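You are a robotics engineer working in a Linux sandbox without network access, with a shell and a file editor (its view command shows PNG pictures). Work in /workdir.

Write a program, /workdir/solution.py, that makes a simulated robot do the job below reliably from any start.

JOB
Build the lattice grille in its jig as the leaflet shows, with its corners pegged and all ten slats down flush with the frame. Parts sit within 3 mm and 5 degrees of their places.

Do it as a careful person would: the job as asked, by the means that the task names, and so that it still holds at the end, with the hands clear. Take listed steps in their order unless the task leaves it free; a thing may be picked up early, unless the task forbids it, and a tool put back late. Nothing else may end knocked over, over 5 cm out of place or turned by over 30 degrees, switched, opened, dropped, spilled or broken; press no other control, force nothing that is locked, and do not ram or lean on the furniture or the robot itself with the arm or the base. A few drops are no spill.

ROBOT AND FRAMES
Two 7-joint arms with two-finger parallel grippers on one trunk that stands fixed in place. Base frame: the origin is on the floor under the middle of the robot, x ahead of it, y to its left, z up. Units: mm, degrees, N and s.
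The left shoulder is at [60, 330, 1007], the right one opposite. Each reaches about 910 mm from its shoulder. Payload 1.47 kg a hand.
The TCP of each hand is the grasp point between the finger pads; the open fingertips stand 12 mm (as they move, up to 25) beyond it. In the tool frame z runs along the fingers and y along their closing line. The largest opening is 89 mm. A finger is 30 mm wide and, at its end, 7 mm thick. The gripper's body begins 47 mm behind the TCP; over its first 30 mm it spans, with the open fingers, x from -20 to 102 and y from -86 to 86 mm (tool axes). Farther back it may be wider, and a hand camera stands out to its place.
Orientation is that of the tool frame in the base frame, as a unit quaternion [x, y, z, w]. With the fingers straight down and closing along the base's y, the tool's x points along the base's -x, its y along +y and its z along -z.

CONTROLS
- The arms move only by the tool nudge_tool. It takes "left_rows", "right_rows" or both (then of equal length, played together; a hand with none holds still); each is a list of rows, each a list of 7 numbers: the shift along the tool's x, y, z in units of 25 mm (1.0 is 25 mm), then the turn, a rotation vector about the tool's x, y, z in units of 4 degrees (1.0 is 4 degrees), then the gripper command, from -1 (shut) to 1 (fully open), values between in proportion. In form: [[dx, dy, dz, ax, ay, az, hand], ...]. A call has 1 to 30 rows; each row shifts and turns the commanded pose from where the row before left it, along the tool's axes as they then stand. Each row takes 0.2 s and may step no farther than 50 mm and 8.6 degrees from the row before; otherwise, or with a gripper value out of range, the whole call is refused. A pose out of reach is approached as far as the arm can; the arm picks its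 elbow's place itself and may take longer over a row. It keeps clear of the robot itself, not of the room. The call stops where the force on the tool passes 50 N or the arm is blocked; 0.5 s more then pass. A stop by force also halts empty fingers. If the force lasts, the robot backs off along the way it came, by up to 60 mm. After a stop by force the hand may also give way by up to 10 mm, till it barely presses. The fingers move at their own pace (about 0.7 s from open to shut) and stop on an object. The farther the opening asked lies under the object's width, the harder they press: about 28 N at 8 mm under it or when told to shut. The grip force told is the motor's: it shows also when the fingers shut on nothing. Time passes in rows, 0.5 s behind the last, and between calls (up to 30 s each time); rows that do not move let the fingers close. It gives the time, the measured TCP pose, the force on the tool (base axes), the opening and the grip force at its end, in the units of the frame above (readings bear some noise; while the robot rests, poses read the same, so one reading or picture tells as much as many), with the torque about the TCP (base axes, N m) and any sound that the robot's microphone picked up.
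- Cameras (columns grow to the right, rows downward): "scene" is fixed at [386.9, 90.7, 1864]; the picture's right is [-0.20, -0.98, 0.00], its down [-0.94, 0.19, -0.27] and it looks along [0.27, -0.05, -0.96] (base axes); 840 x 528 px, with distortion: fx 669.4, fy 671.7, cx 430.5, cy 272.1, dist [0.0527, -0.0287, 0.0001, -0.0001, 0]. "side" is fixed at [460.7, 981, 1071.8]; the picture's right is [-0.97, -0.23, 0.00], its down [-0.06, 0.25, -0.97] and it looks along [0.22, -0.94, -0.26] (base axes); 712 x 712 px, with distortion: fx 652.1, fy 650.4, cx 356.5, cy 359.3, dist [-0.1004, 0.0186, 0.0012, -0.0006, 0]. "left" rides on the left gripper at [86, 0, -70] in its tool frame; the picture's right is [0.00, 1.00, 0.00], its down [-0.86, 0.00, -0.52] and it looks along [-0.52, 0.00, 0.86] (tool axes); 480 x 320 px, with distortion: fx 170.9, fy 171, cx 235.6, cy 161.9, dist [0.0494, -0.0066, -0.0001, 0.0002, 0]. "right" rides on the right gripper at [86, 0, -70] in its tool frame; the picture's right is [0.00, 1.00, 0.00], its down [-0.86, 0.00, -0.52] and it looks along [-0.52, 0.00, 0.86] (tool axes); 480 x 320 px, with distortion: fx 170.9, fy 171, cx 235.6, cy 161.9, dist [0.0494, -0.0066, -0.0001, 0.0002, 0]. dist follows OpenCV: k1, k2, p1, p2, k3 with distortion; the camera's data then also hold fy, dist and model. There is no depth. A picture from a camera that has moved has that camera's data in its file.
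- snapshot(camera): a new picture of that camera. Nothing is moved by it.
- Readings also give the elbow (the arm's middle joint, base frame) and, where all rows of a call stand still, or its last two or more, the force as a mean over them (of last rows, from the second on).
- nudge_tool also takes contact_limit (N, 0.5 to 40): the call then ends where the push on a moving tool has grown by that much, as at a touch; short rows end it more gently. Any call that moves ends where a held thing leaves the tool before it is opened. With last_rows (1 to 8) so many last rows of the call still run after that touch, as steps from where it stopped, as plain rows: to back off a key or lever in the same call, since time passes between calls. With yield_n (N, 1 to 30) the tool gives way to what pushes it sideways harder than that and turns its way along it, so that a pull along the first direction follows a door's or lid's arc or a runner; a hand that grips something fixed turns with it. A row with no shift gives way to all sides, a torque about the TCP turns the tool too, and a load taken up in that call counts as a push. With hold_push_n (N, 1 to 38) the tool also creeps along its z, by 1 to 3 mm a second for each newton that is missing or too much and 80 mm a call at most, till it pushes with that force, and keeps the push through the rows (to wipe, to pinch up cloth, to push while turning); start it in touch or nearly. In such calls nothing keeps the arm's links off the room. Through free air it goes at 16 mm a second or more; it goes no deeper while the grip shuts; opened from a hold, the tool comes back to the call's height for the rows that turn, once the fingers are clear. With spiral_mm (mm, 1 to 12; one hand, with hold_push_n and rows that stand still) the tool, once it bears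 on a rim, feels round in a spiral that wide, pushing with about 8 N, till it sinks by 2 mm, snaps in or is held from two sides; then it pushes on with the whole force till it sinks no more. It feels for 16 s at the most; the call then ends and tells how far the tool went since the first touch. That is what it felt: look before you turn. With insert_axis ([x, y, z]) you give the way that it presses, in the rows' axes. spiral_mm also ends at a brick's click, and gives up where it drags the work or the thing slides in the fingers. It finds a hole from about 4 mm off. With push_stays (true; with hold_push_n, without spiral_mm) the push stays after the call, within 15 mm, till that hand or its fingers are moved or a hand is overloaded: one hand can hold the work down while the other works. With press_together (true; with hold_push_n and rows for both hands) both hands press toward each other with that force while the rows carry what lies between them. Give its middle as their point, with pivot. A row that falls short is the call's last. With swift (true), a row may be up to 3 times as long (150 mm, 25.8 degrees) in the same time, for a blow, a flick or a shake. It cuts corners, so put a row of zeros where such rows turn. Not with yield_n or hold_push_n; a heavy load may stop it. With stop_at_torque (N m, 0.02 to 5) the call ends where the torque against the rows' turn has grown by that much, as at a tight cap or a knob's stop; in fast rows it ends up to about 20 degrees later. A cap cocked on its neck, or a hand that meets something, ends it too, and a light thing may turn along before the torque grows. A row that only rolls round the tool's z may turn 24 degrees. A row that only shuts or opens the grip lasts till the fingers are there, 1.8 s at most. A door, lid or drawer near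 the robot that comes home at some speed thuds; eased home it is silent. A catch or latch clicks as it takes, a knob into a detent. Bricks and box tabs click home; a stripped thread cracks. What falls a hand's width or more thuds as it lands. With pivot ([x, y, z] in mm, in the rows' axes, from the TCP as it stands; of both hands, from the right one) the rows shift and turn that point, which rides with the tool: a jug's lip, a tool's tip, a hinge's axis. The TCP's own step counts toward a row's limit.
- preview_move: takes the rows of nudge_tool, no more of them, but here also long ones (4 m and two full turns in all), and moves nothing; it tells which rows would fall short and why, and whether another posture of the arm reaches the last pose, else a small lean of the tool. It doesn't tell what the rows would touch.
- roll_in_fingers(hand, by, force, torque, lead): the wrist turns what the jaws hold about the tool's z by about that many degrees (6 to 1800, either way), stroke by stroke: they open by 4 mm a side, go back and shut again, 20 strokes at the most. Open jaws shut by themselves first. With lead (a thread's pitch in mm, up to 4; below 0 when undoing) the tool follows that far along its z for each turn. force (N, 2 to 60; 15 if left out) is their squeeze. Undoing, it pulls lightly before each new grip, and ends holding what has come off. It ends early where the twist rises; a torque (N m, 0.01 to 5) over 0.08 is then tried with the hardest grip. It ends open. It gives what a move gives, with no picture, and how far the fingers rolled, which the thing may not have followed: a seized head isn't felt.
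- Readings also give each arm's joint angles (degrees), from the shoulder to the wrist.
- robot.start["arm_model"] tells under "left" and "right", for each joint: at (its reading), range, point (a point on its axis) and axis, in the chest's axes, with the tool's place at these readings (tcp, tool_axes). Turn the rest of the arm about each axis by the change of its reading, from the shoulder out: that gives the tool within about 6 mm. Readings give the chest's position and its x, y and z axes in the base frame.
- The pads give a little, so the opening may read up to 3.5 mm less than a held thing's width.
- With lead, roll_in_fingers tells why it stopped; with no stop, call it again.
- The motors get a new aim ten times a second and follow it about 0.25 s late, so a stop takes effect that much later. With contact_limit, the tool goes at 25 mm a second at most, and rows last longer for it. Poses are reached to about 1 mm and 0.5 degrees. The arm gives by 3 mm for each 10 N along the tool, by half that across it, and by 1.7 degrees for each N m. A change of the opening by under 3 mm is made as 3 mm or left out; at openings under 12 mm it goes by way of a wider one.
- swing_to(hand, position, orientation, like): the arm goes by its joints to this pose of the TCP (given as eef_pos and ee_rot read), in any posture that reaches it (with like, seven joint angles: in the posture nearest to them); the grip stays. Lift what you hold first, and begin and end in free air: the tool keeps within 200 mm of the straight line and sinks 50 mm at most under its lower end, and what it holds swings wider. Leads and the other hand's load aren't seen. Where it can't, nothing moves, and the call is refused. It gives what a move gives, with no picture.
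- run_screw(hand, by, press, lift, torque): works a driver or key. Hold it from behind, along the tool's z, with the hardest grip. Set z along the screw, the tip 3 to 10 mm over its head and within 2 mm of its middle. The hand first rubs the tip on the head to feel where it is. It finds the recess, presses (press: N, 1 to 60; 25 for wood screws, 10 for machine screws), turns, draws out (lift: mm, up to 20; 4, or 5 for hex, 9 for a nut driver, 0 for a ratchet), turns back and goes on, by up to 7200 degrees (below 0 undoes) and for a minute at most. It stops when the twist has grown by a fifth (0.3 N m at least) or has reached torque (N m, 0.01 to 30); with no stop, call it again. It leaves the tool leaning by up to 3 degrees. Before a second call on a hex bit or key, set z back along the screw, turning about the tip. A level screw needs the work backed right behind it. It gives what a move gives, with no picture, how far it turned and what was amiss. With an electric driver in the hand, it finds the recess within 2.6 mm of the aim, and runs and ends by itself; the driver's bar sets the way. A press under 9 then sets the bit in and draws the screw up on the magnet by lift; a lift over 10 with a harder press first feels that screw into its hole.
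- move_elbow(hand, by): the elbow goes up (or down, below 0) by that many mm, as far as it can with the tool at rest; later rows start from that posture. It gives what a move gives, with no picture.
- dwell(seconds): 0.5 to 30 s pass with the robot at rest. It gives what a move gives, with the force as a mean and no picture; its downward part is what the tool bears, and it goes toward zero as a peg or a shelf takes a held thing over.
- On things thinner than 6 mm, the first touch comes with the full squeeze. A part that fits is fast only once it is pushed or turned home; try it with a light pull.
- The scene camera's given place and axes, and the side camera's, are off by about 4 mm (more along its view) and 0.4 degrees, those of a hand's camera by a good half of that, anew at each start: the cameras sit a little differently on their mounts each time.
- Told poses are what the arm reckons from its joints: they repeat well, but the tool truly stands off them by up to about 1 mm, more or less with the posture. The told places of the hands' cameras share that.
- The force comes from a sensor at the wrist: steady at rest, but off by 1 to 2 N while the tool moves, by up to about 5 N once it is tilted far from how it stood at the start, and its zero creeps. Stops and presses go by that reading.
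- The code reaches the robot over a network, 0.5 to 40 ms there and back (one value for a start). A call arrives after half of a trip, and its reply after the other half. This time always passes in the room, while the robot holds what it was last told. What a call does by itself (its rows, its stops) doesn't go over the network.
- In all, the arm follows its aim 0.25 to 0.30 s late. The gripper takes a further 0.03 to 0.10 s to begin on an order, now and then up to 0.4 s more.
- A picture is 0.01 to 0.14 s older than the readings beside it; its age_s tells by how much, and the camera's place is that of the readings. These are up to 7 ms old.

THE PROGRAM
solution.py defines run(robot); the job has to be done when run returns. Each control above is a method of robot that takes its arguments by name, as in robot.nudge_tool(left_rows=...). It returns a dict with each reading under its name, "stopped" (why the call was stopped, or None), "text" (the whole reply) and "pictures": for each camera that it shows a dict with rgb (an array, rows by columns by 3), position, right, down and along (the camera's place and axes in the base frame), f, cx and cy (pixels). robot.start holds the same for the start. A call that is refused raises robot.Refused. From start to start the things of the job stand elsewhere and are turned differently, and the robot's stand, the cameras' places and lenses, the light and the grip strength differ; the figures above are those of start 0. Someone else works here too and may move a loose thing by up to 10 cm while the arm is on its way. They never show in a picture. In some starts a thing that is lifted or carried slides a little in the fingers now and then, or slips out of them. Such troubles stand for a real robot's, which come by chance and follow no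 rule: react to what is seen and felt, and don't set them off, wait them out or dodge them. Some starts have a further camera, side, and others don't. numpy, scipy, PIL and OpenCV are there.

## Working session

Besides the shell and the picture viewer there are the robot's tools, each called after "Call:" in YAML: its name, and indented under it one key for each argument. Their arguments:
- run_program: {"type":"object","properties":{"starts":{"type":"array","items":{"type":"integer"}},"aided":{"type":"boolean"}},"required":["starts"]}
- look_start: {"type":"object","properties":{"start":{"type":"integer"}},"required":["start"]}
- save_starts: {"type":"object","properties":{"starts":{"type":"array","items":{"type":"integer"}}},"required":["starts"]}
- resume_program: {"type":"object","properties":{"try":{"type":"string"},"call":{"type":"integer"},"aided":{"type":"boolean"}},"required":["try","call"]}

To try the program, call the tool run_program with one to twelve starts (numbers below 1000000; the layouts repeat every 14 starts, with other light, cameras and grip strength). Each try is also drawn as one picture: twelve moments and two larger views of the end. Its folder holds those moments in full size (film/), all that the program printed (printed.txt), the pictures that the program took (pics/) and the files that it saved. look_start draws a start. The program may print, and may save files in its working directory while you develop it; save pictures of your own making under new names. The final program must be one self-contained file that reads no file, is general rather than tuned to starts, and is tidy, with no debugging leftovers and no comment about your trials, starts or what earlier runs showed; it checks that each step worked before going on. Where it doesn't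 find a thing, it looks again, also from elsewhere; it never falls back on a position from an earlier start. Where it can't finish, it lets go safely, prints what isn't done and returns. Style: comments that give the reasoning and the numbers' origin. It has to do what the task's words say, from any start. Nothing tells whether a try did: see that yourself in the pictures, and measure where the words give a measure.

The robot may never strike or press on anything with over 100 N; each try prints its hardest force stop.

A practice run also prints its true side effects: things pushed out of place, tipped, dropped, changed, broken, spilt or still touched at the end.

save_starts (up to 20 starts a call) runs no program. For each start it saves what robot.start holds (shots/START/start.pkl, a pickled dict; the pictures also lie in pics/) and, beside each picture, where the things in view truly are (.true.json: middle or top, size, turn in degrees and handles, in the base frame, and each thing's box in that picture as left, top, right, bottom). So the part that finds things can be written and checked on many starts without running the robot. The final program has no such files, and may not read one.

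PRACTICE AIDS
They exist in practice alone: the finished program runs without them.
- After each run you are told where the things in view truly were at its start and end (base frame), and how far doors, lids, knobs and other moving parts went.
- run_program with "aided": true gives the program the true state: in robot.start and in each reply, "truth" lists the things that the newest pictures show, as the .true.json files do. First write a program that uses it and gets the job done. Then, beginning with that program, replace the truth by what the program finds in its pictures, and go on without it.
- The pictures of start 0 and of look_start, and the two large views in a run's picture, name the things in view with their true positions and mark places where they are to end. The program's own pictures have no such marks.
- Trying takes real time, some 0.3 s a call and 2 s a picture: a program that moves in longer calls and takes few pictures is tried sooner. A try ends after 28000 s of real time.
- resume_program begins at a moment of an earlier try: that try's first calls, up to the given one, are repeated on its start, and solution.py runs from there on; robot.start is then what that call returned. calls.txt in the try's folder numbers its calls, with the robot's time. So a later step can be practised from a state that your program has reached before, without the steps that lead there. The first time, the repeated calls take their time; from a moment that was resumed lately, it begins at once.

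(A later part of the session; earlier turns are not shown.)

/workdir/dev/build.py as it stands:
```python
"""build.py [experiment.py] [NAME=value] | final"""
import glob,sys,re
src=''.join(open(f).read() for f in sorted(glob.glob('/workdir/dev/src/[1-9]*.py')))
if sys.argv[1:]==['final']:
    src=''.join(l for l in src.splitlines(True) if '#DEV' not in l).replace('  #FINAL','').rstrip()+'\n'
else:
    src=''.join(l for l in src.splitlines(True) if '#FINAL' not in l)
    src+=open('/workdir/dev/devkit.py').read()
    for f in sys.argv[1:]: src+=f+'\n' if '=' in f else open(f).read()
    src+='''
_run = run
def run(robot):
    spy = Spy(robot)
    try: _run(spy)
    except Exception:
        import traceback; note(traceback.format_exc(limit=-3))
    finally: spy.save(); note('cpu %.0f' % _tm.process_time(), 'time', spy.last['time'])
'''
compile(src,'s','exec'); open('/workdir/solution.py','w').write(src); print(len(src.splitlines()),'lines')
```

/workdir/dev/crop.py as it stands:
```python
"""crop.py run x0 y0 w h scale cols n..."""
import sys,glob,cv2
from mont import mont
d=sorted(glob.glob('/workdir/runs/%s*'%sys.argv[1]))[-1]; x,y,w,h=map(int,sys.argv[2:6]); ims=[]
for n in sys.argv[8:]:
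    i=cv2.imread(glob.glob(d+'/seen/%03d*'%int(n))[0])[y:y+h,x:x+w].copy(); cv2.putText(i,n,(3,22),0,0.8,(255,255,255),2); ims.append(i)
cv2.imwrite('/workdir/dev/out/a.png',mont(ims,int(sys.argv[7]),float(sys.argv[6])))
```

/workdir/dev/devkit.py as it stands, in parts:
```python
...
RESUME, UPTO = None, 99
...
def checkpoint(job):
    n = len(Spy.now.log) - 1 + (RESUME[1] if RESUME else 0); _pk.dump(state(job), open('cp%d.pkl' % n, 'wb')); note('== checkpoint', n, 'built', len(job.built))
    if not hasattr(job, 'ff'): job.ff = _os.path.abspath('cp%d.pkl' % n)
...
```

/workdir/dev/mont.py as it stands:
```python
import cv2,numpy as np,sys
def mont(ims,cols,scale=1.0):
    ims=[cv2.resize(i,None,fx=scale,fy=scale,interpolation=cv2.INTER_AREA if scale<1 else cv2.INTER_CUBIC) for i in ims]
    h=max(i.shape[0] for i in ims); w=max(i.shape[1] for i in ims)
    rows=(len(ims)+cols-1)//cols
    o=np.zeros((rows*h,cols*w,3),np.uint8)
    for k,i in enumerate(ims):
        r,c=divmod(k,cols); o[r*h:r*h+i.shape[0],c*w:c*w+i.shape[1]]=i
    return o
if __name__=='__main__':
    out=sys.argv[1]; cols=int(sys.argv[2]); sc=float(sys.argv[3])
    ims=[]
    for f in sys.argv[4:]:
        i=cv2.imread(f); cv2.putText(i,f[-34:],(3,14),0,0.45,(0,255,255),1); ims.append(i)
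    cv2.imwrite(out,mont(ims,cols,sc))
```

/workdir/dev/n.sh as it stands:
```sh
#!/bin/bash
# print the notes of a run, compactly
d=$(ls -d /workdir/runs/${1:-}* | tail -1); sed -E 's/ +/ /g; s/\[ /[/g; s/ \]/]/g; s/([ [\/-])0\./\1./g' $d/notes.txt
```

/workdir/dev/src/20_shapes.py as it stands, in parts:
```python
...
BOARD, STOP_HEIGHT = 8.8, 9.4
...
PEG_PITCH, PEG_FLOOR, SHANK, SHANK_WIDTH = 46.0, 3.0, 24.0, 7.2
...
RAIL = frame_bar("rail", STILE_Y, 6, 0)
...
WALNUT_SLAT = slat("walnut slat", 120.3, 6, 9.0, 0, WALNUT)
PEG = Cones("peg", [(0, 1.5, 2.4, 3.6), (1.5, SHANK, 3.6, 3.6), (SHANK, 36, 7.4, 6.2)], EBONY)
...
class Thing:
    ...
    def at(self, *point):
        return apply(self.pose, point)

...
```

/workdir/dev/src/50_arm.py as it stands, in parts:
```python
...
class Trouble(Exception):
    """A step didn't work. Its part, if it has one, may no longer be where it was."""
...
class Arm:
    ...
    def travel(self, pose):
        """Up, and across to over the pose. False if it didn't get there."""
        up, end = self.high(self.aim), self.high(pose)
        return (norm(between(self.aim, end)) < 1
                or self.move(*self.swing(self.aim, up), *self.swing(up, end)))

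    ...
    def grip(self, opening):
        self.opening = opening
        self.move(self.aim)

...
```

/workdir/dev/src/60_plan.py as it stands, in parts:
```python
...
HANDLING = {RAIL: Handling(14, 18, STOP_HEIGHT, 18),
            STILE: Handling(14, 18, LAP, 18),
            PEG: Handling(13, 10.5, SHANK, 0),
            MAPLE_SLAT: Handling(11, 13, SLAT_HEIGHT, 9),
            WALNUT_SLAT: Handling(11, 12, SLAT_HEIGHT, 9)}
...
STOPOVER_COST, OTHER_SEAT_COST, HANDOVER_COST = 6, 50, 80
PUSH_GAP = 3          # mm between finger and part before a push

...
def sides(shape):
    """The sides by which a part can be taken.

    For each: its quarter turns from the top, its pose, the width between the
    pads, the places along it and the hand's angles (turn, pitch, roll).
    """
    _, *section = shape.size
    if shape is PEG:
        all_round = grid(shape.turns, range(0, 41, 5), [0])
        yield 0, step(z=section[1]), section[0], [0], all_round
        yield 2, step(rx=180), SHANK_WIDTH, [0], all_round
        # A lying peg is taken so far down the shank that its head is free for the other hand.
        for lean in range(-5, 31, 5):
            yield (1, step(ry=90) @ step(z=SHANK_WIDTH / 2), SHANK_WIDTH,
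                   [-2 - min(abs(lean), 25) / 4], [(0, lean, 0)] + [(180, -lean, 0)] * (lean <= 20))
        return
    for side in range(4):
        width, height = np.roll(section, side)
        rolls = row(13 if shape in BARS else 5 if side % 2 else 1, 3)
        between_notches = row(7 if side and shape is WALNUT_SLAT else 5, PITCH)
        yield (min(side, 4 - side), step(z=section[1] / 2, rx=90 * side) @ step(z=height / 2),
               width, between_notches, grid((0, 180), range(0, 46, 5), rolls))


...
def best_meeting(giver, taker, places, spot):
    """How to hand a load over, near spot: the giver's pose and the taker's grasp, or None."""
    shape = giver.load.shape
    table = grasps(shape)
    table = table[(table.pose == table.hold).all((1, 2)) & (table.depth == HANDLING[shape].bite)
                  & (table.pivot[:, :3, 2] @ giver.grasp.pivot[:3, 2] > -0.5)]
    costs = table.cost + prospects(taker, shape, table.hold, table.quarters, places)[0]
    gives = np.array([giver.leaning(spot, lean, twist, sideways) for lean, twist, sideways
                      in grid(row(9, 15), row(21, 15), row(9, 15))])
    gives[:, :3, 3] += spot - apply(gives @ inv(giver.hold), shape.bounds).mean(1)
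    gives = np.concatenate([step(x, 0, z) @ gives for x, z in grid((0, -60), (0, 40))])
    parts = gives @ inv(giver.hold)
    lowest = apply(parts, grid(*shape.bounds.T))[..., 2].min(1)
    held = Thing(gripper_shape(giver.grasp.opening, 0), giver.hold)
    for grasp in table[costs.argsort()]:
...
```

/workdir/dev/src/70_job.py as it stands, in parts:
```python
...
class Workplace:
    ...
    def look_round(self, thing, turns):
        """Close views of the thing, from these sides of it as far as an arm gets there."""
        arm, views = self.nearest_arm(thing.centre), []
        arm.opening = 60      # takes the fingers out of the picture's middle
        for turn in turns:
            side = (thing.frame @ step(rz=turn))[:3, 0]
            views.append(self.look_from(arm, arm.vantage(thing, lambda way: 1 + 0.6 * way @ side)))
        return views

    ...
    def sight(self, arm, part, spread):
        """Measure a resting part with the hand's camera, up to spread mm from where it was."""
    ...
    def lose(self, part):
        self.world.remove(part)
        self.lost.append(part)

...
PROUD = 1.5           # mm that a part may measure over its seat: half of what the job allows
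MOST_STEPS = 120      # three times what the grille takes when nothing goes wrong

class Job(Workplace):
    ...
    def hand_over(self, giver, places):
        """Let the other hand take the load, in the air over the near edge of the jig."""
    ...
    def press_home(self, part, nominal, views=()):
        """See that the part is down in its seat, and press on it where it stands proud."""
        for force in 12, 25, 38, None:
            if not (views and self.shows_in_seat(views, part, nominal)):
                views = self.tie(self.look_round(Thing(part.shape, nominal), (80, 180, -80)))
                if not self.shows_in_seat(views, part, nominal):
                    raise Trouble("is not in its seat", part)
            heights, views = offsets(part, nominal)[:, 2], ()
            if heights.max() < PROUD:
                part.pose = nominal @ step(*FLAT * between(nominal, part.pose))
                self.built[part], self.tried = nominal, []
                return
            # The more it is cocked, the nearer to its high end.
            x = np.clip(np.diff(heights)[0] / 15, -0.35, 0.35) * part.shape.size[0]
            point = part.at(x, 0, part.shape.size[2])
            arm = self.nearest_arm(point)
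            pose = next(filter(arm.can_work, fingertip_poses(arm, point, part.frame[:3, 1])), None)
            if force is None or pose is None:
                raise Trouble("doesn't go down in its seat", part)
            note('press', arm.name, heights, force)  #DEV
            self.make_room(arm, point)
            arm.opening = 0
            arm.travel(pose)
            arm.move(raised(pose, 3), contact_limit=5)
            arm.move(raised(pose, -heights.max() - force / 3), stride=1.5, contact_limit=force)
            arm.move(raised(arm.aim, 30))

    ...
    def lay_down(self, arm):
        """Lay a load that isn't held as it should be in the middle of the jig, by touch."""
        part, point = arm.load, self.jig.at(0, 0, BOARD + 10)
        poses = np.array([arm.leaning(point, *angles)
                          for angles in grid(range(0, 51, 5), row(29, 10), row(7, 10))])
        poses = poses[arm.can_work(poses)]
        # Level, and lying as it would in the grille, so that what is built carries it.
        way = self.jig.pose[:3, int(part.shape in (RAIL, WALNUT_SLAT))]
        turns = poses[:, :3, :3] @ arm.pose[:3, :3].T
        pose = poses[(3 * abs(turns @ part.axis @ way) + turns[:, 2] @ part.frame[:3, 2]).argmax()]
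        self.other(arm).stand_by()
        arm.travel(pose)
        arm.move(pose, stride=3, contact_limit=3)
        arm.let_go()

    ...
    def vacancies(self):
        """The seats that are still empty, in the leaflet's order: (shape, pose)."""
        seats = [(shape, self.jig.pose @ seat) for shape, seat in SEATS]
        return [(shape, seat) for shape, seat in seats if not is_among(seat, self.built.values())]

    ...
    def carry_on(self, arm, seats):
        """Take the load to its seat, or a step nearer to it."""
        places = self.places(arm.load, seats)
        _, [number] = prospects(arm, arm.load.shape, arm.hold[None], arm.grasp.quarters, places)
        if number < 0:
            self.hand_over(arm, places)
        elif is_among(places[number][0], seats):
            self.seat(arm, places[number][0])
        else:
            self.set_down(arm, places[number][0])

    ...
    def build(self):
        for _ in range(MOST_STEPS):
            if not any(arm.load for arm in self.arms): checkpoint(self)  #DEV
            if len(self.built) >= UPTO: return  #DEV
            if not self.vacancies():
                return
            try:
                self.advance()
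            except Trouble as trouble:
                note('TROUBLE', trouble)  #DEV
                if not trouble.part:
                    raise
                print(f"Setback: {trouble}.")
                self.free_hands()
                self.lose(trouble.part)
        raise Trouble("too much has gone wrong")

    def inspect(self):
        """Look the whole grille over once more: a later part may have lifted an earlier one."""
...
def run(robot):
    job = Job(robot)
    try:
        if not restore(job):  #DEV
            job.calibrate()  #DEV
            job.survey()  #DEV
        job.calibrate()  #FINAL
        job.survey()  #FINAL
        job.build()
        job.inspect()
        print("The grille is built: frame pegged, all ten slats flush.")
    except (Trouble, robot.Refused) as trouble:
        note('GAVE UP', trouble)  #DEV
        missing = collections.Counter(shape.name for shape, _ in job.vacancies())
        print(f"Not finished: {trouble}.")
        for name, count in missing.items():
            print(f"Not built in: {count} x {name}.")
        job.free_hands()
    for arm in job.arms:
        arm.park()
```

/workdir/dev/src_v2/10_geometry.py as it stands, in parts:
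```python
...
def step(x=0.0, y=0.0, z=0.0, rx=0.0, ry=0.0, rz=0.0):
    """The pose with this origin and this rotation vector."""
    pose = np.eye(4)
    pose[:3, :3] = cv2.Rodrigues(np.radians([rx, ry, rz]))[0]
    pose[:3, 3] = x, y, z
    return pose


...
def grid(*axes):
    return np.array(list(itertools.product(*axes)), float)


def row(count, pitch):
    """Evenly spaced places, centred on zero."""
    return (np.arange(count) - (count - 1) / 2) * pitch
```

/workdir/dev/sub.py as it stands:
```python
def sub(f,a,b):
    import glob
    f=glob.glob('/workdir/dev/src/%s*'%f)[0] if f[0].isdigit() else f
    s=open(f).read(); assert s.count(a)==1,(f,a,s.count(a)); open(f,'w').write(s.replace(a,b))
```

```bash
cd /workdir/dev && ./n.sh 022 | grep -v "above\|gap\|dipped\|checkpoint" | cut -c1-170
```

```text
[0] pick right q0 s0 t1 p25 r-0 d10 1.5
[4] sight peg [-1.83 -1.29 -.03 . . .89] #1 24/1.00/.14 [. .83] true[-.3 93.19 -.24] y-90 t0
[7] sight peg [-. -.2 -.1 . . .] #2 22/1.00/.25 [.29 .8] true[-.5 93.19 -.14] y-90 t0
[10] seat peg right tilt .0
[10] TEST DROP peg 13 14
[12] TROUBLE the peg has slipped out of the fingers
[25] locate peg True [902.57 -110.06 744.94] yaw -176 tilt 75 [.64, .43] #3 82/.63/.68 #4 56/.43/.69 #5 84/.29/.91 #6 73/.56/.80 true[-350.57 90.06 16.06] y-90 t0
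[25] push right [7.37 -109.75 .] lean 46 42
[28] sight peg [4.06 .73 . . . -.] #7 36/.36/.86 [.42 .14] true[-346.57 91.06 16.06] y-90 t0
[28] TROUBLE the peg is not where it was
[41] locate peg True [902.8 -110.54 745.53] yaw 180 tilt 78 [.65, .43] #8 81/.84/.48 #9 71/.79/.53 #10 88/.24/1.12 #11 86/.69/.51 true[-350.8 90.54 15.47] y-90 t0
[41] push right [-.93 -110. .] lean 46 42
[44] sight peg [4. -.47 . . . -.] #12 32/.34/1.02 [.18 .35] true[-346.8 90.04 15.47] y-90 t0
[44] TROUBLE the peg is not where it was
[57] locate peg True [903.12 -110.89 745.99] yaw 177 tilt 80 [.65, .41] #13 85/.87/.44 #14 77/.75/.64 #15 86/.62/.79 #16 85/.62/.80 true[-351.12 90.89 15.01] y-90 t0
[57] push right [-4.8 -109.9 .] lean 46 40
[60] sight peg [2.54 -.89 . . . -.] #17 37/.81/.48 [.56 .75] true[-348.62 89.89 15.01] y-90 t0
[60] TROUBLE the peg is not where it was
[73] locate peg True [903. -110.88 745.69] yaw 179 tilt 80 [.65, .4] #18 86/.88/.43 #19 86/.50/.87 #20 87/.61/.84 #21 85/.60/.77 true[-351. 90.88 15.31] y-90 t0
[73] push right [-2.79 -109.96 .] lean 46 40
[76] sight peg [2.02 -.95 . . . .] #22 34/.71/.63 [.5 .6] true[-349. 89.88 15.31] y-90 t0
[76] TROUBLE the peg is not where it was
[89] locate peg True [902.88 -110.89 746.04] yaw 179 tilt 77 [.63, .41] #23 81/.91/.40 #24 73/.70/.59 #25 88/.58/.75 #26 80/.55/.43 true[-350.88 90.89 14.96] y-90 t0
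[89] push right [-2.34 -109.98 .] lean 46 40
[92] sight peg [4.01 -.41 . . . -.] #27 32/.31/1.10 [.27 .2] true[-346.88 90.39 14.96] y-90 t0
[92] TROUBLE the peg is not where it was
[105] locate peg True [902.7 -110.56 745.5] yaw 180 tilt 76 [.66, .43] #28 82/.88/.52 #29 65/.74/.67 #30 84/.35/1.07 #31 80/.74/.35 true[-350.7 90.56 15.5] y-90 t0
[105] push right [-.55 -110. .] lean 46 42
[108] sight peg [3.99 1.02 . . . .] #32 47/.62/.69 [.76 .13] true[-346.7 91.56 15.5] y-90 t0
[108] TROUBLE the peg is not where it was
[121] locate peg True [902.85 -110.58 745.73] yaw 180 tilt 76 [.63, .45] #33 82/.84/.53 #34 65/.72/.44 #35 85/.33/1.15 #36 82/.68/.30 true[-350.85 90.58 15.27] y-90 t0
[121] push right [-.67 -110. .] lean 46 42
[124] sight peg [4. -.48 . . . .] #37 34/.32/1.06 [.18 .32] true[-346.85 90.08 15.27] y-90 t0
[124] TROUBLE the peg is not where it was
[137] locate peg True [903.31 -110.99 746.15] yaw 177 tilt 82 [.63, .4] #38 86/.78/.43 #39 88/.41/.72 #40 88/.52/.59 #41 88/.32/.80 true[-351.31 90.99 14.85] y-90 t0
[137] push right [-4.93 -109.89 .] lean 46 40
[140] sight peg [2.04 -.91 . . . .] #42 37/.73/.74 [.52 .65] true[-349.31 89.99 14.85] y-90 t0
[140] TROUBLE the peg is not where it was
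[153] locate peg True [902.79 -110.85 745.98] yaw -180 tilt 77 [.65, .45] #43 83/.81/.48 #44 69/.67/.34 #45 88/.31/1.08 #46 84/.73/.38 true[-350.79 90.85 15.02] y-90 t0
[153] push right [.41 -110. .] lean 46 42
[156] sight peg [4. -.02 . . . -.] #47 36/.31/1.20 [.29 .18] true[-346.79 90.85 15.02] y-90 t0
[156] TROUBLE the peg is not where it was
[169] locate peg True [902.52 -110.8 745.81] yaw -179 tilt 78 [.63, .42] #48 85/.85/.41 #49 72/.75/.57 #50 86/.53/.71 #51 85/.73/.41 true[-350.52 90.8 15.19] y-90 t0
[169] push right [1.77 -109.99 .] lean 46 42
[172] sight peg [3. -.05 . . . .] #52 36/.61/.66 [.5 .45] true[-347.52 90.8 15.19] y-90 t0
[172] TROUBLE the peg is not where it was
[185] locate peg True [902.83 -110.85 746.35] yaw 178 tilt 80 [.63, .4] #53 85/.91/.40 #54 85/.53/.73 #55 86/.57/.66 #56 85/.42/.85 true[-350.83 90.85 14.65] y-90 t0
[185] push right [-4.78 -109.9 .] lean 46 40
[188] sight peg [3.04 -.87 . . . -.] #57 35/.60/.53 [.4 .55] true[-347.83 89.85 14.65] y-90 t0
[188] TROUBLE the peg is not where it was
[201] locate peg True [902.72 -110.89 746.63] yaw 176 tilt 82 [.62, .37] #58 84/.95/.38 #59 87/.40/.69 #60 88/.62/.72 #61 87/.40/.37 true[-350.72 90.89 14.37] y-90 t0
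[201] push right [-7.41 -109.75 .] lean 46 40
[204] sight peg [2.06 -.86 . . . .] #62 41/.80/.46 [.58 .75] true[-348.72 89.89 14.37] y-90 t0
[204] TROUBLE the peg is not where it was
[217] locate peg True [902.63 -110.94 746.55] yaw 177 tilt 81 [.65, .39] #63 85/.91/.37 #64 86/.37/1.02 #65 86/.55/.79 #66 86/.51/.50 true[-350.63 90.94 14.45] y-90 t0
[217] push right [-6.64 -109.8 .] lean 46 40
[220] sight peg [2.03 -.38 . . . .] #67 42/.79/.22 [.56 .75] true[-348.63 90.44 14.45] y-90 t0
[220] TROUBLE the peg is not where it was
[233] locate peg True [902.69 -110.51 746.38] yaw -180 tilt 72 [.43, .62] #68 71/.89/.66 #69 51/.82/.78 #70 82/.29/1.08 #71 74/.64/.46 true[-350.69 90.51 14.62] y-90 t0
[233] push right [.8 -110. .] lean 46 42
[236] sight peg [4. -.03 . . . -.] #72 50/.34/1.08 [.3 .27] true[-346.69 90.51 14.62] y-90 t0
[236] TROUBLE the peg is not where it was
[249] locate peg True [902.24 -110.88 746.22] yaw -180 tilt 78 [.62, .42] #73 81/.95/.36 #74 76/.72/.67 #75 87/.75/.62 #76 85/.82/.43 true[-350.24 90.88 14.78] y-90 t0
[249] push right [.66 -110. .] lean 46 42
[252] sight peg [2. -.01 . . . .] #77 49/.82/.43 [.69 .65] true[-348.24 90.88 14.78] y-90 t0
[252] TROUBLE the peg is not where it was
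[265] locate peg True [902.58 -111.11 746.63] yaw 178 tilt 80 [.63, .39] #78 86/.94/.38 #79 86/.50/.84 #80 86/.70/.61 #81 85/.53/.81 true[-350.58 91.11 14.37] y-90 t0
[265] push right [-3.84 -109.93 .] lean 46 40
[268] sight peg [3.02 -.4 . . . .] #82 45/.78/.45 [.6 .7] true[-347.58 90.61 14.37] y-90 t0
[268] TROUBLE the peg is not where it was
[281] locate peg True [903.05 -110.96 746.04] yaw 177 tilt 80 [.63, .4] #83 83/.89/.44 #84 82/.34/.67 #85 86/.59/.65 #86 84/.45/.82 true[-351.05 90.96 14.96] y-90 t0
[281] push right [-5.96 -109.84 .] lean 46 40
[284] sight peg [2.05 -.89 . . . -.] #87 35/.63/.59 [.32 .7] true[-349.05 89.96 14.96] y-90 t0
[284] TROUBLE the peg is not where it was
[297] locate peg True [902.65 -110.76 745.97] yaw 179 tilt 80 [.63, .42] #88 86/.93/.41 #89 78/.83/.64 #90 85/.66/.80 #91 85/.68/.63 true[-350.65 90.76 15.03] y-90 t0
[297] push right [-1.88 -109.98 .] lean 46 40
[300] sight peg [2. .03 . . . -.] #92 41/.85/.37 [.68 .7] true[-348.65 90.76 15.03] y-90 t0
[300] TROUBLE the peg is not where it was
[313] locate peg True [902.13 -110.96 746.27] yaw -178 tilt 76 [.64, .44] #93 82/.84/.46 #94 76/.54/.85 #95 86/.42/.92 #96 82/.66/.48 true[-350.13 90.96 14.73] y-90 t0
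[313] push right [4.76 -109.9 .] lean 46 42
[316] sight peg [2.5 -.11 . . . -.] #97 52/.71/.56 [.62 .56] true[-347.63 90.96 14.73] y-90 t0
[316] TROUBLE the peg is not where it was
[330] locate peg True [903. -111.1 746.17] yaw 177 tilt 83 [.63, .39] #98 86/.81/.35 #99 87/.47/.83 #100 88/.48/.67 #101 87/.38/.77 true[-351. 91.1 14.83] y-90 t0
[330] push right [-5.47 -109.86 .] lean 46 40
[333] sight peg [3.55 -.82 . . . -.] #102 38/.50/.94 [.32 .5] true[-347.5 90.1 14.83] y-90 t0
[333] TROUBLE the peg is not where it was
[347] locate peg True [902.36 -110.78 746.23] yaw 179 tilt 79 [.6, .43] #103 83/.95/.38 #104 84/.73/.53 #105 86/.70/.63 #106 84/.83/.44 true[-350.36 90.78 14.77] y-90 t0
[347] push right [-2. -109.98 .] lean 46 40
[350] sight peg [1. .02 . . . .] #107 44/.82/.53 [.68 .65] true[-349.36 90.78 14.77] y-90 t0
[350] TROUBLE the peg is not where it was
[364] locate peg True [902.93 -110.71 746.21] yaw 178 tilt 80 [.64, .39] #108 86/.83/.45 #109 85/.40/1.00 #110 86/.53/.84 #111 85/.59/.72 true[-350.93 90.71 14.79] y-90 t
[364] push right [-2.94 -109.96 .] lean 46 40
[367] sight peg [2.5 .07 . . . .] #112 35/.77/.60 [.48 .75] true[-348.43 90.71 14.79] y-90 t0
[367] TROUBLE the peg is not where it was
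[380] locate peg True [902.25 -110.69 746.1] yaw -179 tilt 78 [.61, .42] #113 84/.85/.41 #114 77/.77/.53 #115 87/.49/.81 #116 87/.76/.50 true[-350.25 90.69 14.9] y-90 t0
[380] push right [2.72 -109.97 .] lean 46 42
[383] sight peg [3.51 .41 . . . -.] #117 48/.54/.90 [.57 .26] true[-346.75 91.19 14.9] y-90 t0
[383] TROUBLE the peg is not where it was
[396] locate peg True [902.78 -110.9 745.57] yaw -179 tilt 76 [.65, .44] #118 82/.87/.51 #119 77/.68/.56 #120 86/.35/.88 #121 86/.59/.54 true[-350.78 90.9 15.43] y-90 t0
[396] push right [2.24 -109.98 .] lean 46 42
[399] sight peg [3.99 -.58 . . . .] #122 34/.41/.65 [.36 .27] true[-346.78 90.4 15.43] y-90 t0
[399] TROUBLE the peg is not where it was
[412] locate peg True [902.33 -110.95 746.62] yaw 179 tilt 79 [.62, .39] #123 83/.95/.36 #124 76/.82/.45 #125 87/.62/.76 #126 88/.72/.73 true[-350.33 90.95 14.38] y-90 t0
[412] push right [-2.66 -109.97 .] lean 46 40
[415] sight peg [2.51 -.44 . . . .] #127 44/.86/.32 [.68 .75] true[-347.83 90.45 14.38] y-90 t0
[415] TROUBLE the peg is not where it was
[428] locate peg True [902.65 -110.65 745.78] yaw -180 tilt 77 [.65, .46] #128 82/.84/.50 #129 69/.72/.54 #130 86/.41/.92 #131 82/.76/.35 true[-350.65 90.65 15.22] y-90 t
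[428] push right [.36 -110. .] lean 46 42
[431] sight peg [4. -.01 . . . -.] #132 39/.41/.94 [.33 .32] true[-346.65 90.65 15.22] y-90 t0
[431] TROUBLE the peg is not where it was
[444] locate peg True [902.68 -110.52 745.56] yaw -179 tilt 77 [.64, .44] #133 84/.89/.51 #134 76/.83/.51 #135 85/.25/1.10 #136 82/.74/.30 true[-350.68 90.52 15.44] y-90 
[444] push right [.97 -110. .] lean 46 42
[447] sight peg [4. -.04 . . . .] #137 38/.45/.74 [.46 .23] true[-346.68 90.52 15.44] y-90 t0
[447] TROUBLE the peg is not where it was
[460] locate peg True [902.83 -110.77 746.25] yaw 177 tilt 80 [.62, .38] #138 83/.94/.42 #139 85/.49/.75 #140 86/.48/.90 #141 85/.41/.74 true[-350.83 90.77 14.75] y-90 t0
[460] push right [-6.52 -109.81 .] lean 46 40
[463] sight peg [2.06 -.88 . . . .] #142 40/.68/.68 [.4 .75] true[-348.83 89.77 14.75] y-90 t0
[463] TROUBLE the peg is not where it was
[476] locate peg True [902.89 -110.57 745.83] yaw -178 tilt 75 [.62, .43] #143 79/.81/.65 #144 74/.68/.60 #145 84/.32/.78 #146 77/.71/.33 true[-350.89 90.57 15.17] y-90 t
[476] push right [3.33 -109.95 .] lean 46 42
[479] sight peg [3.5 -.11 . . . .] #147 37/.35/1.06 [.41 .16] true[-347.39 90.57 15.17] y-90 t0
[479] TROUBLE the peg is not where it was
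[492] locate peg True [902.33 -110.68 746.09] yaw -179 tilt 76 [.64, .47] #148 82/.90/.42 #149 76/.67/.45 #150 84/.44/.95 #151 82/.66/.35 true[-350.33 90.68 14.91] y-90 t
[492] push right [1.4 -109.99 .] lean 46 42
[495] sight peg [3.51 .46 . . . .] #152 51/.63/.68 [.73 .21] true[-346.83 91.18 14.91] y-90 t0
[495] TROUBLE the peg is not where it was
[508] locate peg True [903.4 -110.9 746.08] yaw 177 tilt 83 [.63, .39] #153 86/.70/.48 #154 86/.41/.76 #155 88/.50/.64 #156 86/.31/.81 true[-351.4 90.9 14.92] y-90 t0
[508] push right [-5.58 -109.86 .] lean 46 40
[511] sight peg [3.52 -.32 . . . -.] #157 31/.74/.60 [.48 .67] true[-347.9 90.4 14.92] y-90 t0
[511] TROUBLE the peg is not where it was
[524] locate peg True [902.71 -110.65 745.79] yaw 179 tilt 79 [.63, .39] #158 83/.88/.47 #159 75/.79/.46 #160 87/.49/1.00 #161 81/.78/.55 true[-350.71 90.65 15.21] y-90 t
[524] push right [-.99 -110. .] lean 46 42
[527] sight peg [2.5 -.48 . . . .] #162 40/.75/.44 [.5 .75] true[-348.21 90.15 15.21] y-90 t0
[527] TROUBLE the peg is not where it was
[540] locate peg True [902.59 -110.81 746.07] yaw -179 tilt 76 [.64, .45] #163 82/.85/.48 #164 76/.66/.70 #165 84/.43/.93 #166 80/.60/.23 true[-350.59 90.81 14.93] y-90 t
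[540] push right [1.66 -109.99 .] lean 46 42
[543] sight peg [3.5 -.05 . . . -.] #167 36/.61/.58 [.57 .39] true[-347.09 90.81 14.93] y-90 t0
[543] TROUBLE the peg is not where it was
[556] locate peg True [902.12 -110.79 745.96] yaw -178 tilt 79 [.43, .62] #168 87/.90/.39 #169 74/.57/.77 #170 87/.49/.66 #171 87/.74/.43 true[-350.12 90.79 15.04] y-90 t
[556] push right [3.35 -109.95 .] lean 46 42
[559] sight peg [1.5 -.05 . . . .] #172 53/.66/.60 [.45 .72] true[-348.62 90.79 15.04] y-90 t0
[559] TROUBLE the peg is not where it was
[572] locate peg True [903.06 -111.09 746.43] yaw 177 tilt 81 [.62, .39] #173 85/.84/.43 #174 87/.44/.68 #175 86/.48/.67 #176 87/.40/.70 true[-351.06 91.09 14.57] y-90 t0
[572] push right [-5.88 -109.84 .] lean 46 40
[575] sight peg [4.05 -.78 . . . -.] #177 34/.38/1.00 [.33 .25] true[-347.06 90.09 14.57] y-90 t0
[575] TROUBLE the peg is not where it was
[588] locate peg True [903.02 -110.9 746.19] yaw 178 tilt 81 [.64, .4] #178 86/.84/.44 #179 85/.33/.89 #180 88/.61/.70 #181 86/.43/.95 true[-351.02 90.9 14.81] y-90 t0
[588] push right [-3.22 -109.95 .] lean 46 40
[591] sight peg [4.03 -.88 . . . .] #182 32/.56/.89 [.45 .4] true[-347.02 89.9 14.81] y-90 t0
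[591] TROUBLE the peg is not where it was
[604] locate peg True [902.78 -110.98 745.78] yaw -179 tilt 76 [.64, .42] #183 82/.87/.46 #184 61/.57/.76 #185 84/.43/.86 #186 78/.62/.46 true[-350.78 90.98 15.22] y-90 t
[604] push right [1.51 -109.99 .] lean 46 42
[607] sight peg [2.49 -.53 . . . .] #187 39/.38/1.00 [.15 .48] true[-348.28 90.48 15.22] y-90 t0
[607] TROUBLE the peg is not where it was
[622] locate peg True [903.41 -110.49 745.42] yaw 177 tilt 80 [.66, .43] #188 83/.71/.56 #189 86/.40/1.00 #190 86/.71/.75 #191 86/.58/.73 true[-351.41 90.49 15.58] y-90 t
[622] push right [-6.22 -109.82 .] lean 46 40
[625] sight peg [4.02 -.27 . . . .] #192 33/.73/.70 [.43 .7] true[-347.41 89.99 15.58] y-90 t0
[625] TROUBLE the peg is not where it was
[638] locate peg True [902.43 -110.89 745.63] yaw 179 tilt 79 [.61, .38] #193 83/.95/.37 #194 78/.83/.43 #195 84/.86/.63 #196 85/.78/.52 true[-350.43 90.89 15.37] y-90 t0
[638] push right [-1.72 -109.99 .] lean 46 40
[641] sight peg [2.51 -.46 . . . .] #197 44/.77/.43 [.59 .7] true[-347.93 90.39 15.37] y-90 t0
[641] TROUBLE the peg is not where it was
[655] locate peg True [902.48 -110.69 745.63] yaw -179 tilt 77 [.64, .44] #198 84/.88/.45 #199 77/.68/.57 #200 86/.37/.95 #201 82/.65/.27 true[-350.48 90.69 15.37] y-90 t
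[655] push right [2.02 -109.98 .] lean 46 42
[658] sight peg [2.49 -.55 . . . -.] #202 35/.43/.76 [.22 .45] true[-347.98 90.19 15.37] y-90 t0
[658] TROUBLE the peg is not where it was
[671] locate peg True [902.52 -110.56 746.44] yaw 178 tilt 77 [.64, .43] #203 81/.95/.45 #204 76/.75/.32 #205 84/.75/.78 #206 84/.63/.51 true[-350.52 90.56 14.56] y-90 t0
[671] push right [-3.54 -109.94 .] lean 46 40
[674] sight peg [3. .1 . . . .] #207 37/.76/.67 [.44 .77] true[-347.52 90.56 14.56] y-90 t0
[674] TROUBLE the peg is not where it was
[687] locate peg True [903.03 -110.48 745.05] yaw -180 tilt 77 [.66, .43] #208 84/.82/.51 #209 68/.69/.60 #210 86/.31/.97 #211 76/.68/.50 true[-351.03 90.48 15.95] y-90 t
[687] push right [.69 -110. .] lean 46 42
[690] sight peg [4. .47 . . . .] #212 34/.53/.92 [.68 .14] true[-347.03 90.98 15.95] y-90 t0
[690] TROUBLE the peg is not where it was
[703] locate peg True [902.7 -110.98 745.54] yaw 179 tilt 75 [.63, .45] #213 78/.95/.42 #214 68/.76/.74 #215 82/.62/.87 #216 78/.62/.59 true[-350.7 90.98 15.46] y-90 t0
[703] push right [-2.62 -109.97 .] lean 46 40
[706] sight peg [2.01 -.45 . . . .] #217 39/.64/.57 [.46 .56] true[-348.7 90.48 15.46] y-90 t0
[706] TROUBLE the peg is not where it was
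[721] locate peg True [903.11 -110.18 745.47] yaw 177 tilt 79 [.63, .41] #218 83/.80/.62 #219 87/.68/.60 #220 86/.80/.66 #221 86/.71/.61 true[-351.11 90.18 15.53] y-90 t0
[721] push right [-5.69 -109.85 .] lean 46 40
[724] sight peg [2. .1 . . . .] #222 35/.77/.64 [.52 .7] true[-349.11 90.18 15.53] y-90 t0
[724] TROUBLE the peg is not where it was
[737] locate peg True [902.53 -110.73 745.82] yaw -178 tilt 75 [.64, .45] #223 79/.84/.55 #224 74/.50/.90 #225 84/.33/.91 #226 77/.69/.37 true[-350.53 90.73 15.18] y-90 t
[737] push right [4.06 -109.92 .] lean 46 42
[740] sight peg [3.5 -.13 . . . .] #227 46/.43/.86 [.48 .24] true[-347.03 90.73 15.18] y-90 t0
[740] TROUBLE the peg is not where it was
[753] locate peg True [902.32 -111.22 746.65] yaw 177 tilt 80 [.66, .43] #228 83/.98/.35 #229 78/.64/.70 #230 86/.52/.77 #231 85/.55/.65 true[-350.32 91.22 14.35] y-90 t0
[753] push right [-5.37 -109.87 .] lean 46 40
[756] sight peg [3.07 -1.35 . . . -.] #232 39/.41/1.02 [.38 .25] true[-347.32 89.72 14.35] y-90 t0
[756] TROUBLE the peg is not where it was
[769] locate peg True [902.85 -110.83 746.17] yaw 178 tilt 80 [.64, .39] #233 83/.99/.41 #234 77/.75/.57 #235 86/.63/.69 #236 85/.46/.79 true[-350.85 90.83 14.83] y-90 t0
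[769] push right [-3.87 -109.93 .] lean 46 40
[772] sight peg [3.53 -.88 . . . -.] #237 34/.44/.88 [.42 .25] true[-347.35 89.83 14.83] y-90 t0
[772] TROUBLE the peg is not where it was
[785] locate peg True [902.97 -110.54 746.26] yaw -180 tilt 79 [.62, .4] #238 83/.80/.51 #239 86/.52/.69 #240 87/.46/.73 #241 86/.65/.61 true[-350.97 90.54 14.74] y-90 t0
[785] push right [.49 -110. .] lean 46 42
[788] sight peg [4. -.02 . . . -.] #242 38/.34/.97 [.38 .14] true[-346.97 90.54 14.74] y-90 t0
[788] TROUBLE the peg is not where it was
[801] locate peg True [902.04 -110.85 746.18] yaw -179 tilt 75 [.63, .43] #243 79/.95/.43 #244 74/.57/.91 #245 84/.46/.74 #246 78/.68/.35 true[-350.04 90.85 14.82] y-90 t
[801] push right [2.3 -109.98 .] lean 46 42
[804] sight peg [2.02 .96 . . . -.] #247 58/.81/.62 [.57 .84] true[-348.04 91.85 14.82] y-90 t0
[804] TROUBLE the peg is not where it was
[817] locate peg True [902.1 -110.63 746.24] yaw 180 tilt 75 [.66, .44] #248 79/.97/.41 #249 76/.75/.54 #250 84/.38/1.03 #251 80/.68/.20 true[-350.1 90.63 14.76] y-90 t0
[817] push right [-.04 -110. .] lean 46 42
[820] sight peg [3.5 . . . . .] #252 53/.57/.57 [.69 .19] true[-346.6 90.63 14.76] y-90 t0
[820] TROUBLE the peg is not where it was
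[833] locate peg True [902.8 -110.36 745.35] yaw -180 tilt 76 [.65, .46] #253 82/.78/.52 #254 67/.75/.58 #255 86/.30/1.10 #256 79/.67/.37 true[-350.8 90.36 15.65] y-90 t0
[833] push right [.53 -110. .] lean 46 42
[836] sight peg [1.5 .49 . . . -.] #257 44/.91/.19 [.72 .77] true[-349.3 90.86 15.65] y-90 t0
[836] TROUBLE the peg is not where it was
[849] locate peg True [902.7 -110.66 746.1] yaw 178 tilt 78 [.64, .41] #258 81/.95/.42 #259 78/.78/.37 #260 88/.58/.79 #261 80/.74/.57 true[-350.7 90.66 14.9] y-90 t0
[849] push right [-4.18 -109.92 .] lean 46 40
[852] sight peg [4.02 -.35 . . . .] #262 36/.42/.65 [.42 .2] true[-346.7 90.16 14.9] y-90 t0
[852] TROUBLE the peg is not where it was
[865] locate peg True [902.85 -111.02 746.44] yaw 178 tilt 82 [.63, .38] #263 86/.84/.40 #264 86/.40/.87 #265 88/.51/.65 #266 86/.47/.80 true[-350.85 91.02 14.56] y-90 t0
[865] push right [-4.68 -109.9 .] lean 46 40
[868] sight peg [1.56 -1.43 . . . .] #267 35/.40/.94 [.28 .35] true[-349.35 89.52 14.56] y-90 t0
[868] TROUBLE the peg is not where it was
[883] locate peg True [903.05 -109.89 745.34] yaw 180 tilt 78 [.64, .41] #268 81/.74/.77 #269 83/.73/.50 #270 85/.53/.88 #271 83/.78/.48 true[-351.05 89.89 15.66] y-90 t0
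[883] push right [-.28 -110. .] lean 46 42
[886] sight peg [4. .51 . . . .] #272 32/.44/.89 [.27 .4] true[-347.05 90.39 15.66] y-90 t0
[886] TROUBLE the peg is not where it was
[899] locate peg True [902.81 -111.03 746.38] yaw 176 tilt 81 [.64, .38] #273 83/.93/.36 #274 86/.41/.36 #275 88/.69/.64 #276 86/.40/.70 true[-350.81 91.03 14.62] y-90 t0
[899] push right [-7.23 -109.76 .] lean 46 40
[902] sight peg [4.06 -.74 . . . .] #277 39/.62/.71 [.66 .25] true[-346.81 90.03 14.62] y-90 t0
[902] TROUBLE the peg is not where it was
[915] locate peg True [902.96 -110.96 746.36] yaw 179 tilt 78 [.62, .39] #278 83/.90/.43 #279 74/.76/.62 #280 87/.49/.70 #281 81/.46/.80 true[-350.96 90.96 14.64] y-90 t0
[915] push right [-1.23 -109.99 .] lean 46 42
[918] sight peg [3.5 .04 . . . .] #282 32/.88/.50 [.64 .7] true[-347.46 90.96 14.64] y-90 t0
[918] TROUBLE the peg is not where it was
[931] locate peg True [902.91 -111. 746.55] yaw 176 tilt 82 [.63, .39] #283 84/.86/.39 #284 86/.42/.41 #285 88/.62/.68 #286 86/.44/.54 true[-350.91 91. 14.45] y-90 t0
[931] push right [-8.04 -109.71 .] lean 46 40
[934] sight peg [4.06 -.71 . . . .] #287 38/.45/.87 [.47 .17] true[-346.91 90. 14.45] y-90 t0
[934] TROUBLE the peg is not where it was
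[947] locate peg True [903.2 -110.75 746.33] yaw 178 tilt 81 [.64, .39] #288 86/.71/.42 #289 76/.59/.84 #290 88/.48/.66 #291 86/.33/.99 true[-351.2 90.75 14.67] y-90 t0
[947] push right [-3.64 -109.94 .] lean 46 40
[950] sight peg [4.01 -.37 . . . .] #292 32/.47/.94 [.27 .45] true[-347.2 90.25 14.67] y-90 t0
[950] TROUBLE the peg is not where it was
[963] locate peg True [902.97 -110.77 746.14] yaw 178 tilt 80 [.62, .36] #293 85/.92/.41 #294 85/.40/.95 #295 86/.58/.68 #296 84/.51/.68 true[-350.97 90.77 14.86] y-90 t0
[963] push right [-4.72 -109.9 .] lean 46 40
[966] sight peg [4.02 -.33 . . . -.] #297 38/.55/.74 [.57 .25] true[-346.97 90.27 14.86] y-90 t0
[966] TROUBLE the peg is not where it was
[966] GAVE UP too much has gone wrong
[968] cpu 539 time 3153.8
```

```bash
cd /workdir/dev && python crop.py 022 180 40 600 400 0.7 4 4 5 7 12; grep -h -B1 "held thing left" ../runs/*/notes.txt | grep -v "^--" | cut -c1-60 | paste - - | head -20
```

```text
[371]   gap 8.2 [ 0.4 -0.8  0.3]	[372]    STOP row 5 (right hand): the held thing left the to
[536] seat walnut slat left tilt 0	[537]    STOP row 6 (left hand): the held thing left the too
[100]   held [-0.34  2.65  2.47  9.86  0.31  0.37] #18 127/0	[101]    STOP row 4 (right hand): the held thing left the to
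[70] seat rail left tilt 0	[71]    STOP row 6 (left hand): the held thing left the tool
[398] seat maple slat right tilt 0	[399]    STOP row 7 (right hand): the held thing left the to
[130]   gap 24.0 [0.6 0.2 2.1]	[131]    STOP row 4 (right hand): the held thing left the to
[371]   gap 8.2 [ 0.4 -0.8  0.3]	[372]    STOP row 5 (right hand): the held thing left the to
[71]   gap 24.1 [ 0.  -1.5  0.7]	[72]    STOP row 5 (left hand): the held thing left the tool
[140]   gap 8.2 [ 0.1 -1.2  0.9]	[141]    STOP row 5 (right hand): the held thing left the to
```

View /workdir/dev/out/a.png

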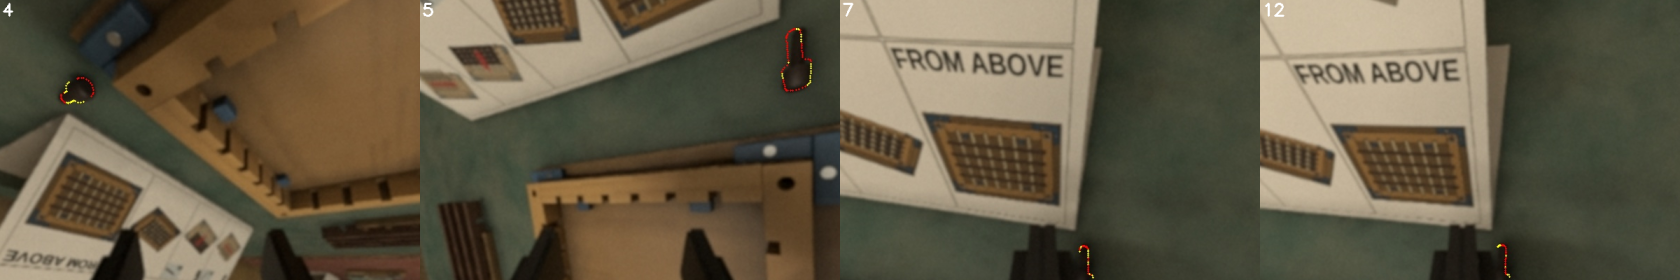

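```bash
cd /workdir/dev && cat > /tmp/e.py <<'E'
import sys; sys.path.insert(0,'/workdir/dev')
from sub import sub
sub('60','''        for lean in range(-5, 31, 5):
            yield (1, step(ry=90) @ step(z=SHANK_WIDTH / 2), SHANK_WIDTH,
                   [-2 - min(abs(lean), 25) / 4], [(0, lean, 0)] + [(180, -lean, 0)] * (lean <= 20))
        return
''','''        flank = step(ry=90) @ step(z=SHANK_WIDTH / 2)
        for lean in range(-5, 31, 5):
            yield (1, flank, SHANK_WIDTH, [-2 - min(abs(lean), 25) / 4],
                   [(0, lean, 0)] + [(180, -lean, 0)] * (lean <= 20))
        # Failing that, by the head or end to end.
        for width, offset, turns in (section[0], -30, (0, 180)), (section[1], -18, (90, 270)):
            yield MAKESHIFT, flank, width, [offset], grid(turns, range(0, 46, 5), row(5, 7))
        return
''')
sub('60','''PUSH_GAP = 3 ''','''MAKESHIFT = 3         # quarter turns, for a grip that only serves to lay a part down elsewhere
PUSH_GAP = 3 ''')
sub('60','''    table = table[(table.pose == table.hold).all((1, 2)) & (table.depth == HANDLING[shape].bite)
''','''    table = table[(table.pose == table.hold).all((1, 2)) & (table.depth == HANDLING[shape].bite)
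                  & (table.quarters < max(giver.grasp.quarters, 1))
''')
sub('70','''        if number < 0:
            self.hand_over(arm, places)
''','''        if arm.grasp.quarters == MAKESHIFT:
            raise Trouble("has to be laid down and taken anew", arm.load)
        if number < 0:
            self.hand_over(arm, places)
''')
sub('70','''        part, point = arm.load, self.jig.at(0, 0, BOARD + 10)
''','''        part = arm.load
        crosswise = part.shape in (RAIL, WALNUT_SLAT, PEG)
        point = self.jig.at(-25 * crosswise, 0, BOARD + 10)
''')
sub('70','''int(part.shape in (RAIL, WALNUT_SLAT))]''','''int(crosswise)]''')
sub('70','''        arm.opening = 0
        arm.travel(part.pose @ start)
        self.sight(arm, part, 12)
''','''        arm.opening = 60
        arm.travel(part.pose @ start)
        self.sight(arm, part, 12)
        arm.grip(0)
''')
sub('70','''MOST_STEPS = 120      # three times what the grille takes when nothing goes wrong''','''MOST_STEPS = 30       # for one part; it takes 2 to 8, and each setback up to 4 more''')
sub('70','''        for _ in range(MOST_STEPS):
            if not any(arm.load for arm in self.arms): checkpoint(self)  #DEV
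            if len(self.built) >= UPTO: return  #DEV
            if not self.vacancies():
                return
''','''        steps = collections.Counter()
        while self.vacancies():
            if not any(arm.load for arm in self.arms): checkpoint(self)  #DEV
            if len(self.built) >= UPTO: return  #DEV
            steps[len(self.built)] += 1
            if steps[len(self.built)] > MOST_STEPS:
                raise Trouble(f"the next {self.vacancies()[0][0].name} keeps going wrong")
''')
sub('70','''                self.lose(trouble.part)
        raise Trouble("too much has gone wrong")
''','''                self.lose(trouble.part)
''')
sub('70','''        job.inspect()
''','''        if UPTO < 99: return  #DEV
        job.inspect()
''')
E
python /tmp/e.py; cat > m.sh <<'E'
#!/bin/bash
# the main events of a run
/workdir/dev/n.sh $1 | grep -v "above\|gap\|checkpoint\|${3:-held\|sight\|dipped}" | sed -E 's/ #[0-9]+ [0-9]+\/[0-9.]+\/[0-9.]+//2g; s/true\[-?[0-9]{2,3}\..*//' | cut -c1-150 | head -${2:-50}
E
chmod +x m.sh; grep -h checkpoint ../runs/022_start2/notes.txt | head -3; python build.py "RESUME='022_start2',232" "DROP={'peg':1}" UPTO=7 SEED=3
```

```text
[0] == checkpoint 220 built 4
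[12] == checkpoint 232 built 4
[25] == checkpoint 245 built 4
1963 lines
```

```bash
cd /workdir/runs/022_start2 && head -3 calls.txt | cut -c1-150; wc -l calls.txt; sed -n 232,234p calls.txt | cut -c1-120
```

```text
1 6.4 s nudge_tool
2 10.8 s nudge_tool
3 10.8 s snapshot
1188 calls.txt
232 400.3 s nudge_tool
233 403.3 s nudge_tool
234 407.7 s nudge_tool
```

Call:
resume_program:
  try: "022_start2"
  call: 232
  aided: true

```text
start 2: the program ran to its end; ended at 451 s after 17 calls; force stops 0; side effects: none; picture: runs/023_start2/film.png
truly, at the start (base frame, mm): long frame rail middle [693.0, 226.0, 754.0], turned 1.0 degrees; short frame stile middle [819.0, -279.0, 754.0], turned -89.0 degrees; long frame rail middle [762.0, 274.0, 754.0], turned 2.0 degrees; short frame stile middle [926.0, -300.0, 754.0], turned -56.0 degrees; maple slat middle [560.0, -236.0, 758.0], turned -107.0 degrees; maple slat middle [596.0, -247.0, 758.0], turned -107.0 degrees; maple slat middle [632.0, -258.0, 758.0], turned -107.0 degrees; maple slat middle [669.0, -269.0, 758.0], turned -107.0 degrees; maple slat middle [705.0, -280.0, 758.0], turned -107.0 degrees; maple slat middle [741.0, -291.0, 758.0], turned -107.0 degrees; walnut slat middle [693.0, 462.0, 758.0], turned 1.0 degrees; walnut slat middle [694.0, 424.0, 758.0], turned 1.0 degrees; walnut slat middle [695.0, 386.0, 758.0], turned 1.0 degrees; walnut slat middle [696.0, 348.0, 758.0], turned 1.0 degrees; corner peg middle [552.0, 26.0, 761.0], turned -90.0 degrees; corner peg middle [552.0, -20.0, 761.0], turned -90.0 degrees
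truly, at the end (base frame, mm): long frame rail middle [827.0, 20.0, 763.0], turned 90.0 degrees; short frame stile middle [735.0, 145.0, 763.0], turned 180.0 degrees; long frame rail middle [643.0, 20.0, 763.0], turned -90.0 degrees; short frame stile middle [735.0, -105.0, 763.0], turned 0.0 degrees; maple slat middle [560.0, -236.0, 758.0], turned -107.0 degrees; maple slat middle [596.0, -247.0, 758.0], turned -107.0 degrees; maple slat middle [632.0, -258.0, 758.0], turned -107.0 degrees; maple slat middle [669.0, -269.0, 758.0], turned -107.0 degrees; maple slat middle [705.0, -280.0, 758.0], turned -107.0 degrees; maple slat middle [741.0, -291.0, 758.0], turned -107.0 degrees; walnut slat middle [693.0, 462.0, 758.0], turned 1.0 degrees; walnut slat middle [694.0, 424.0, 758.0], turned 1.0 degrees; walnut slat middle [695.0, 386.0, 758.0], turned 1.0 degrees; walnut slat middle [696.0, 348.0, 758.0], turned 1.0 degrees; corner peg middle [552.0, 26.0, 761.0], turned -90.0 degrees; corner peg middle [552.0, -20.0, 761.0], turned -90.0 degrees
Not finished: a peg lies where no hand can get at it.
Not built in: 4 x peg.
Not built in: 6 x maple slat.
Not built in: 4 x walnut slat.
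```

```bash
cd /workdir/dev && ./m.sh 023 60
```

```text
[15] locate peg True [1093.38 -209.82 745.26] yaw 169 tilt 77 [.32, .4] #1 68/.34/1.01 
[15] TROUBLE a peg lies where no hand can get at it
[15] GAVE UP a peg lies where no hand can get at it
[17] cpu 8 time 450.5
```

```bash
cd /workdir/dev && python - <<'E'
import cv2,numpy as np
d='/workdir/runs/023_start2/seen/'
a=cv2.imread(d+'001.jpg')[0:640,560:1520]
cv2.imwrite('out/a.png',cv2.resize(np.hstack([a,cv2.imread(d+'002.jpg'),cv2.imread(d+'003.jpg')]),None,fx=.6,fy=.6,interpolation=cv2.INTER_AREA))
E
```

```text
(no output)
```

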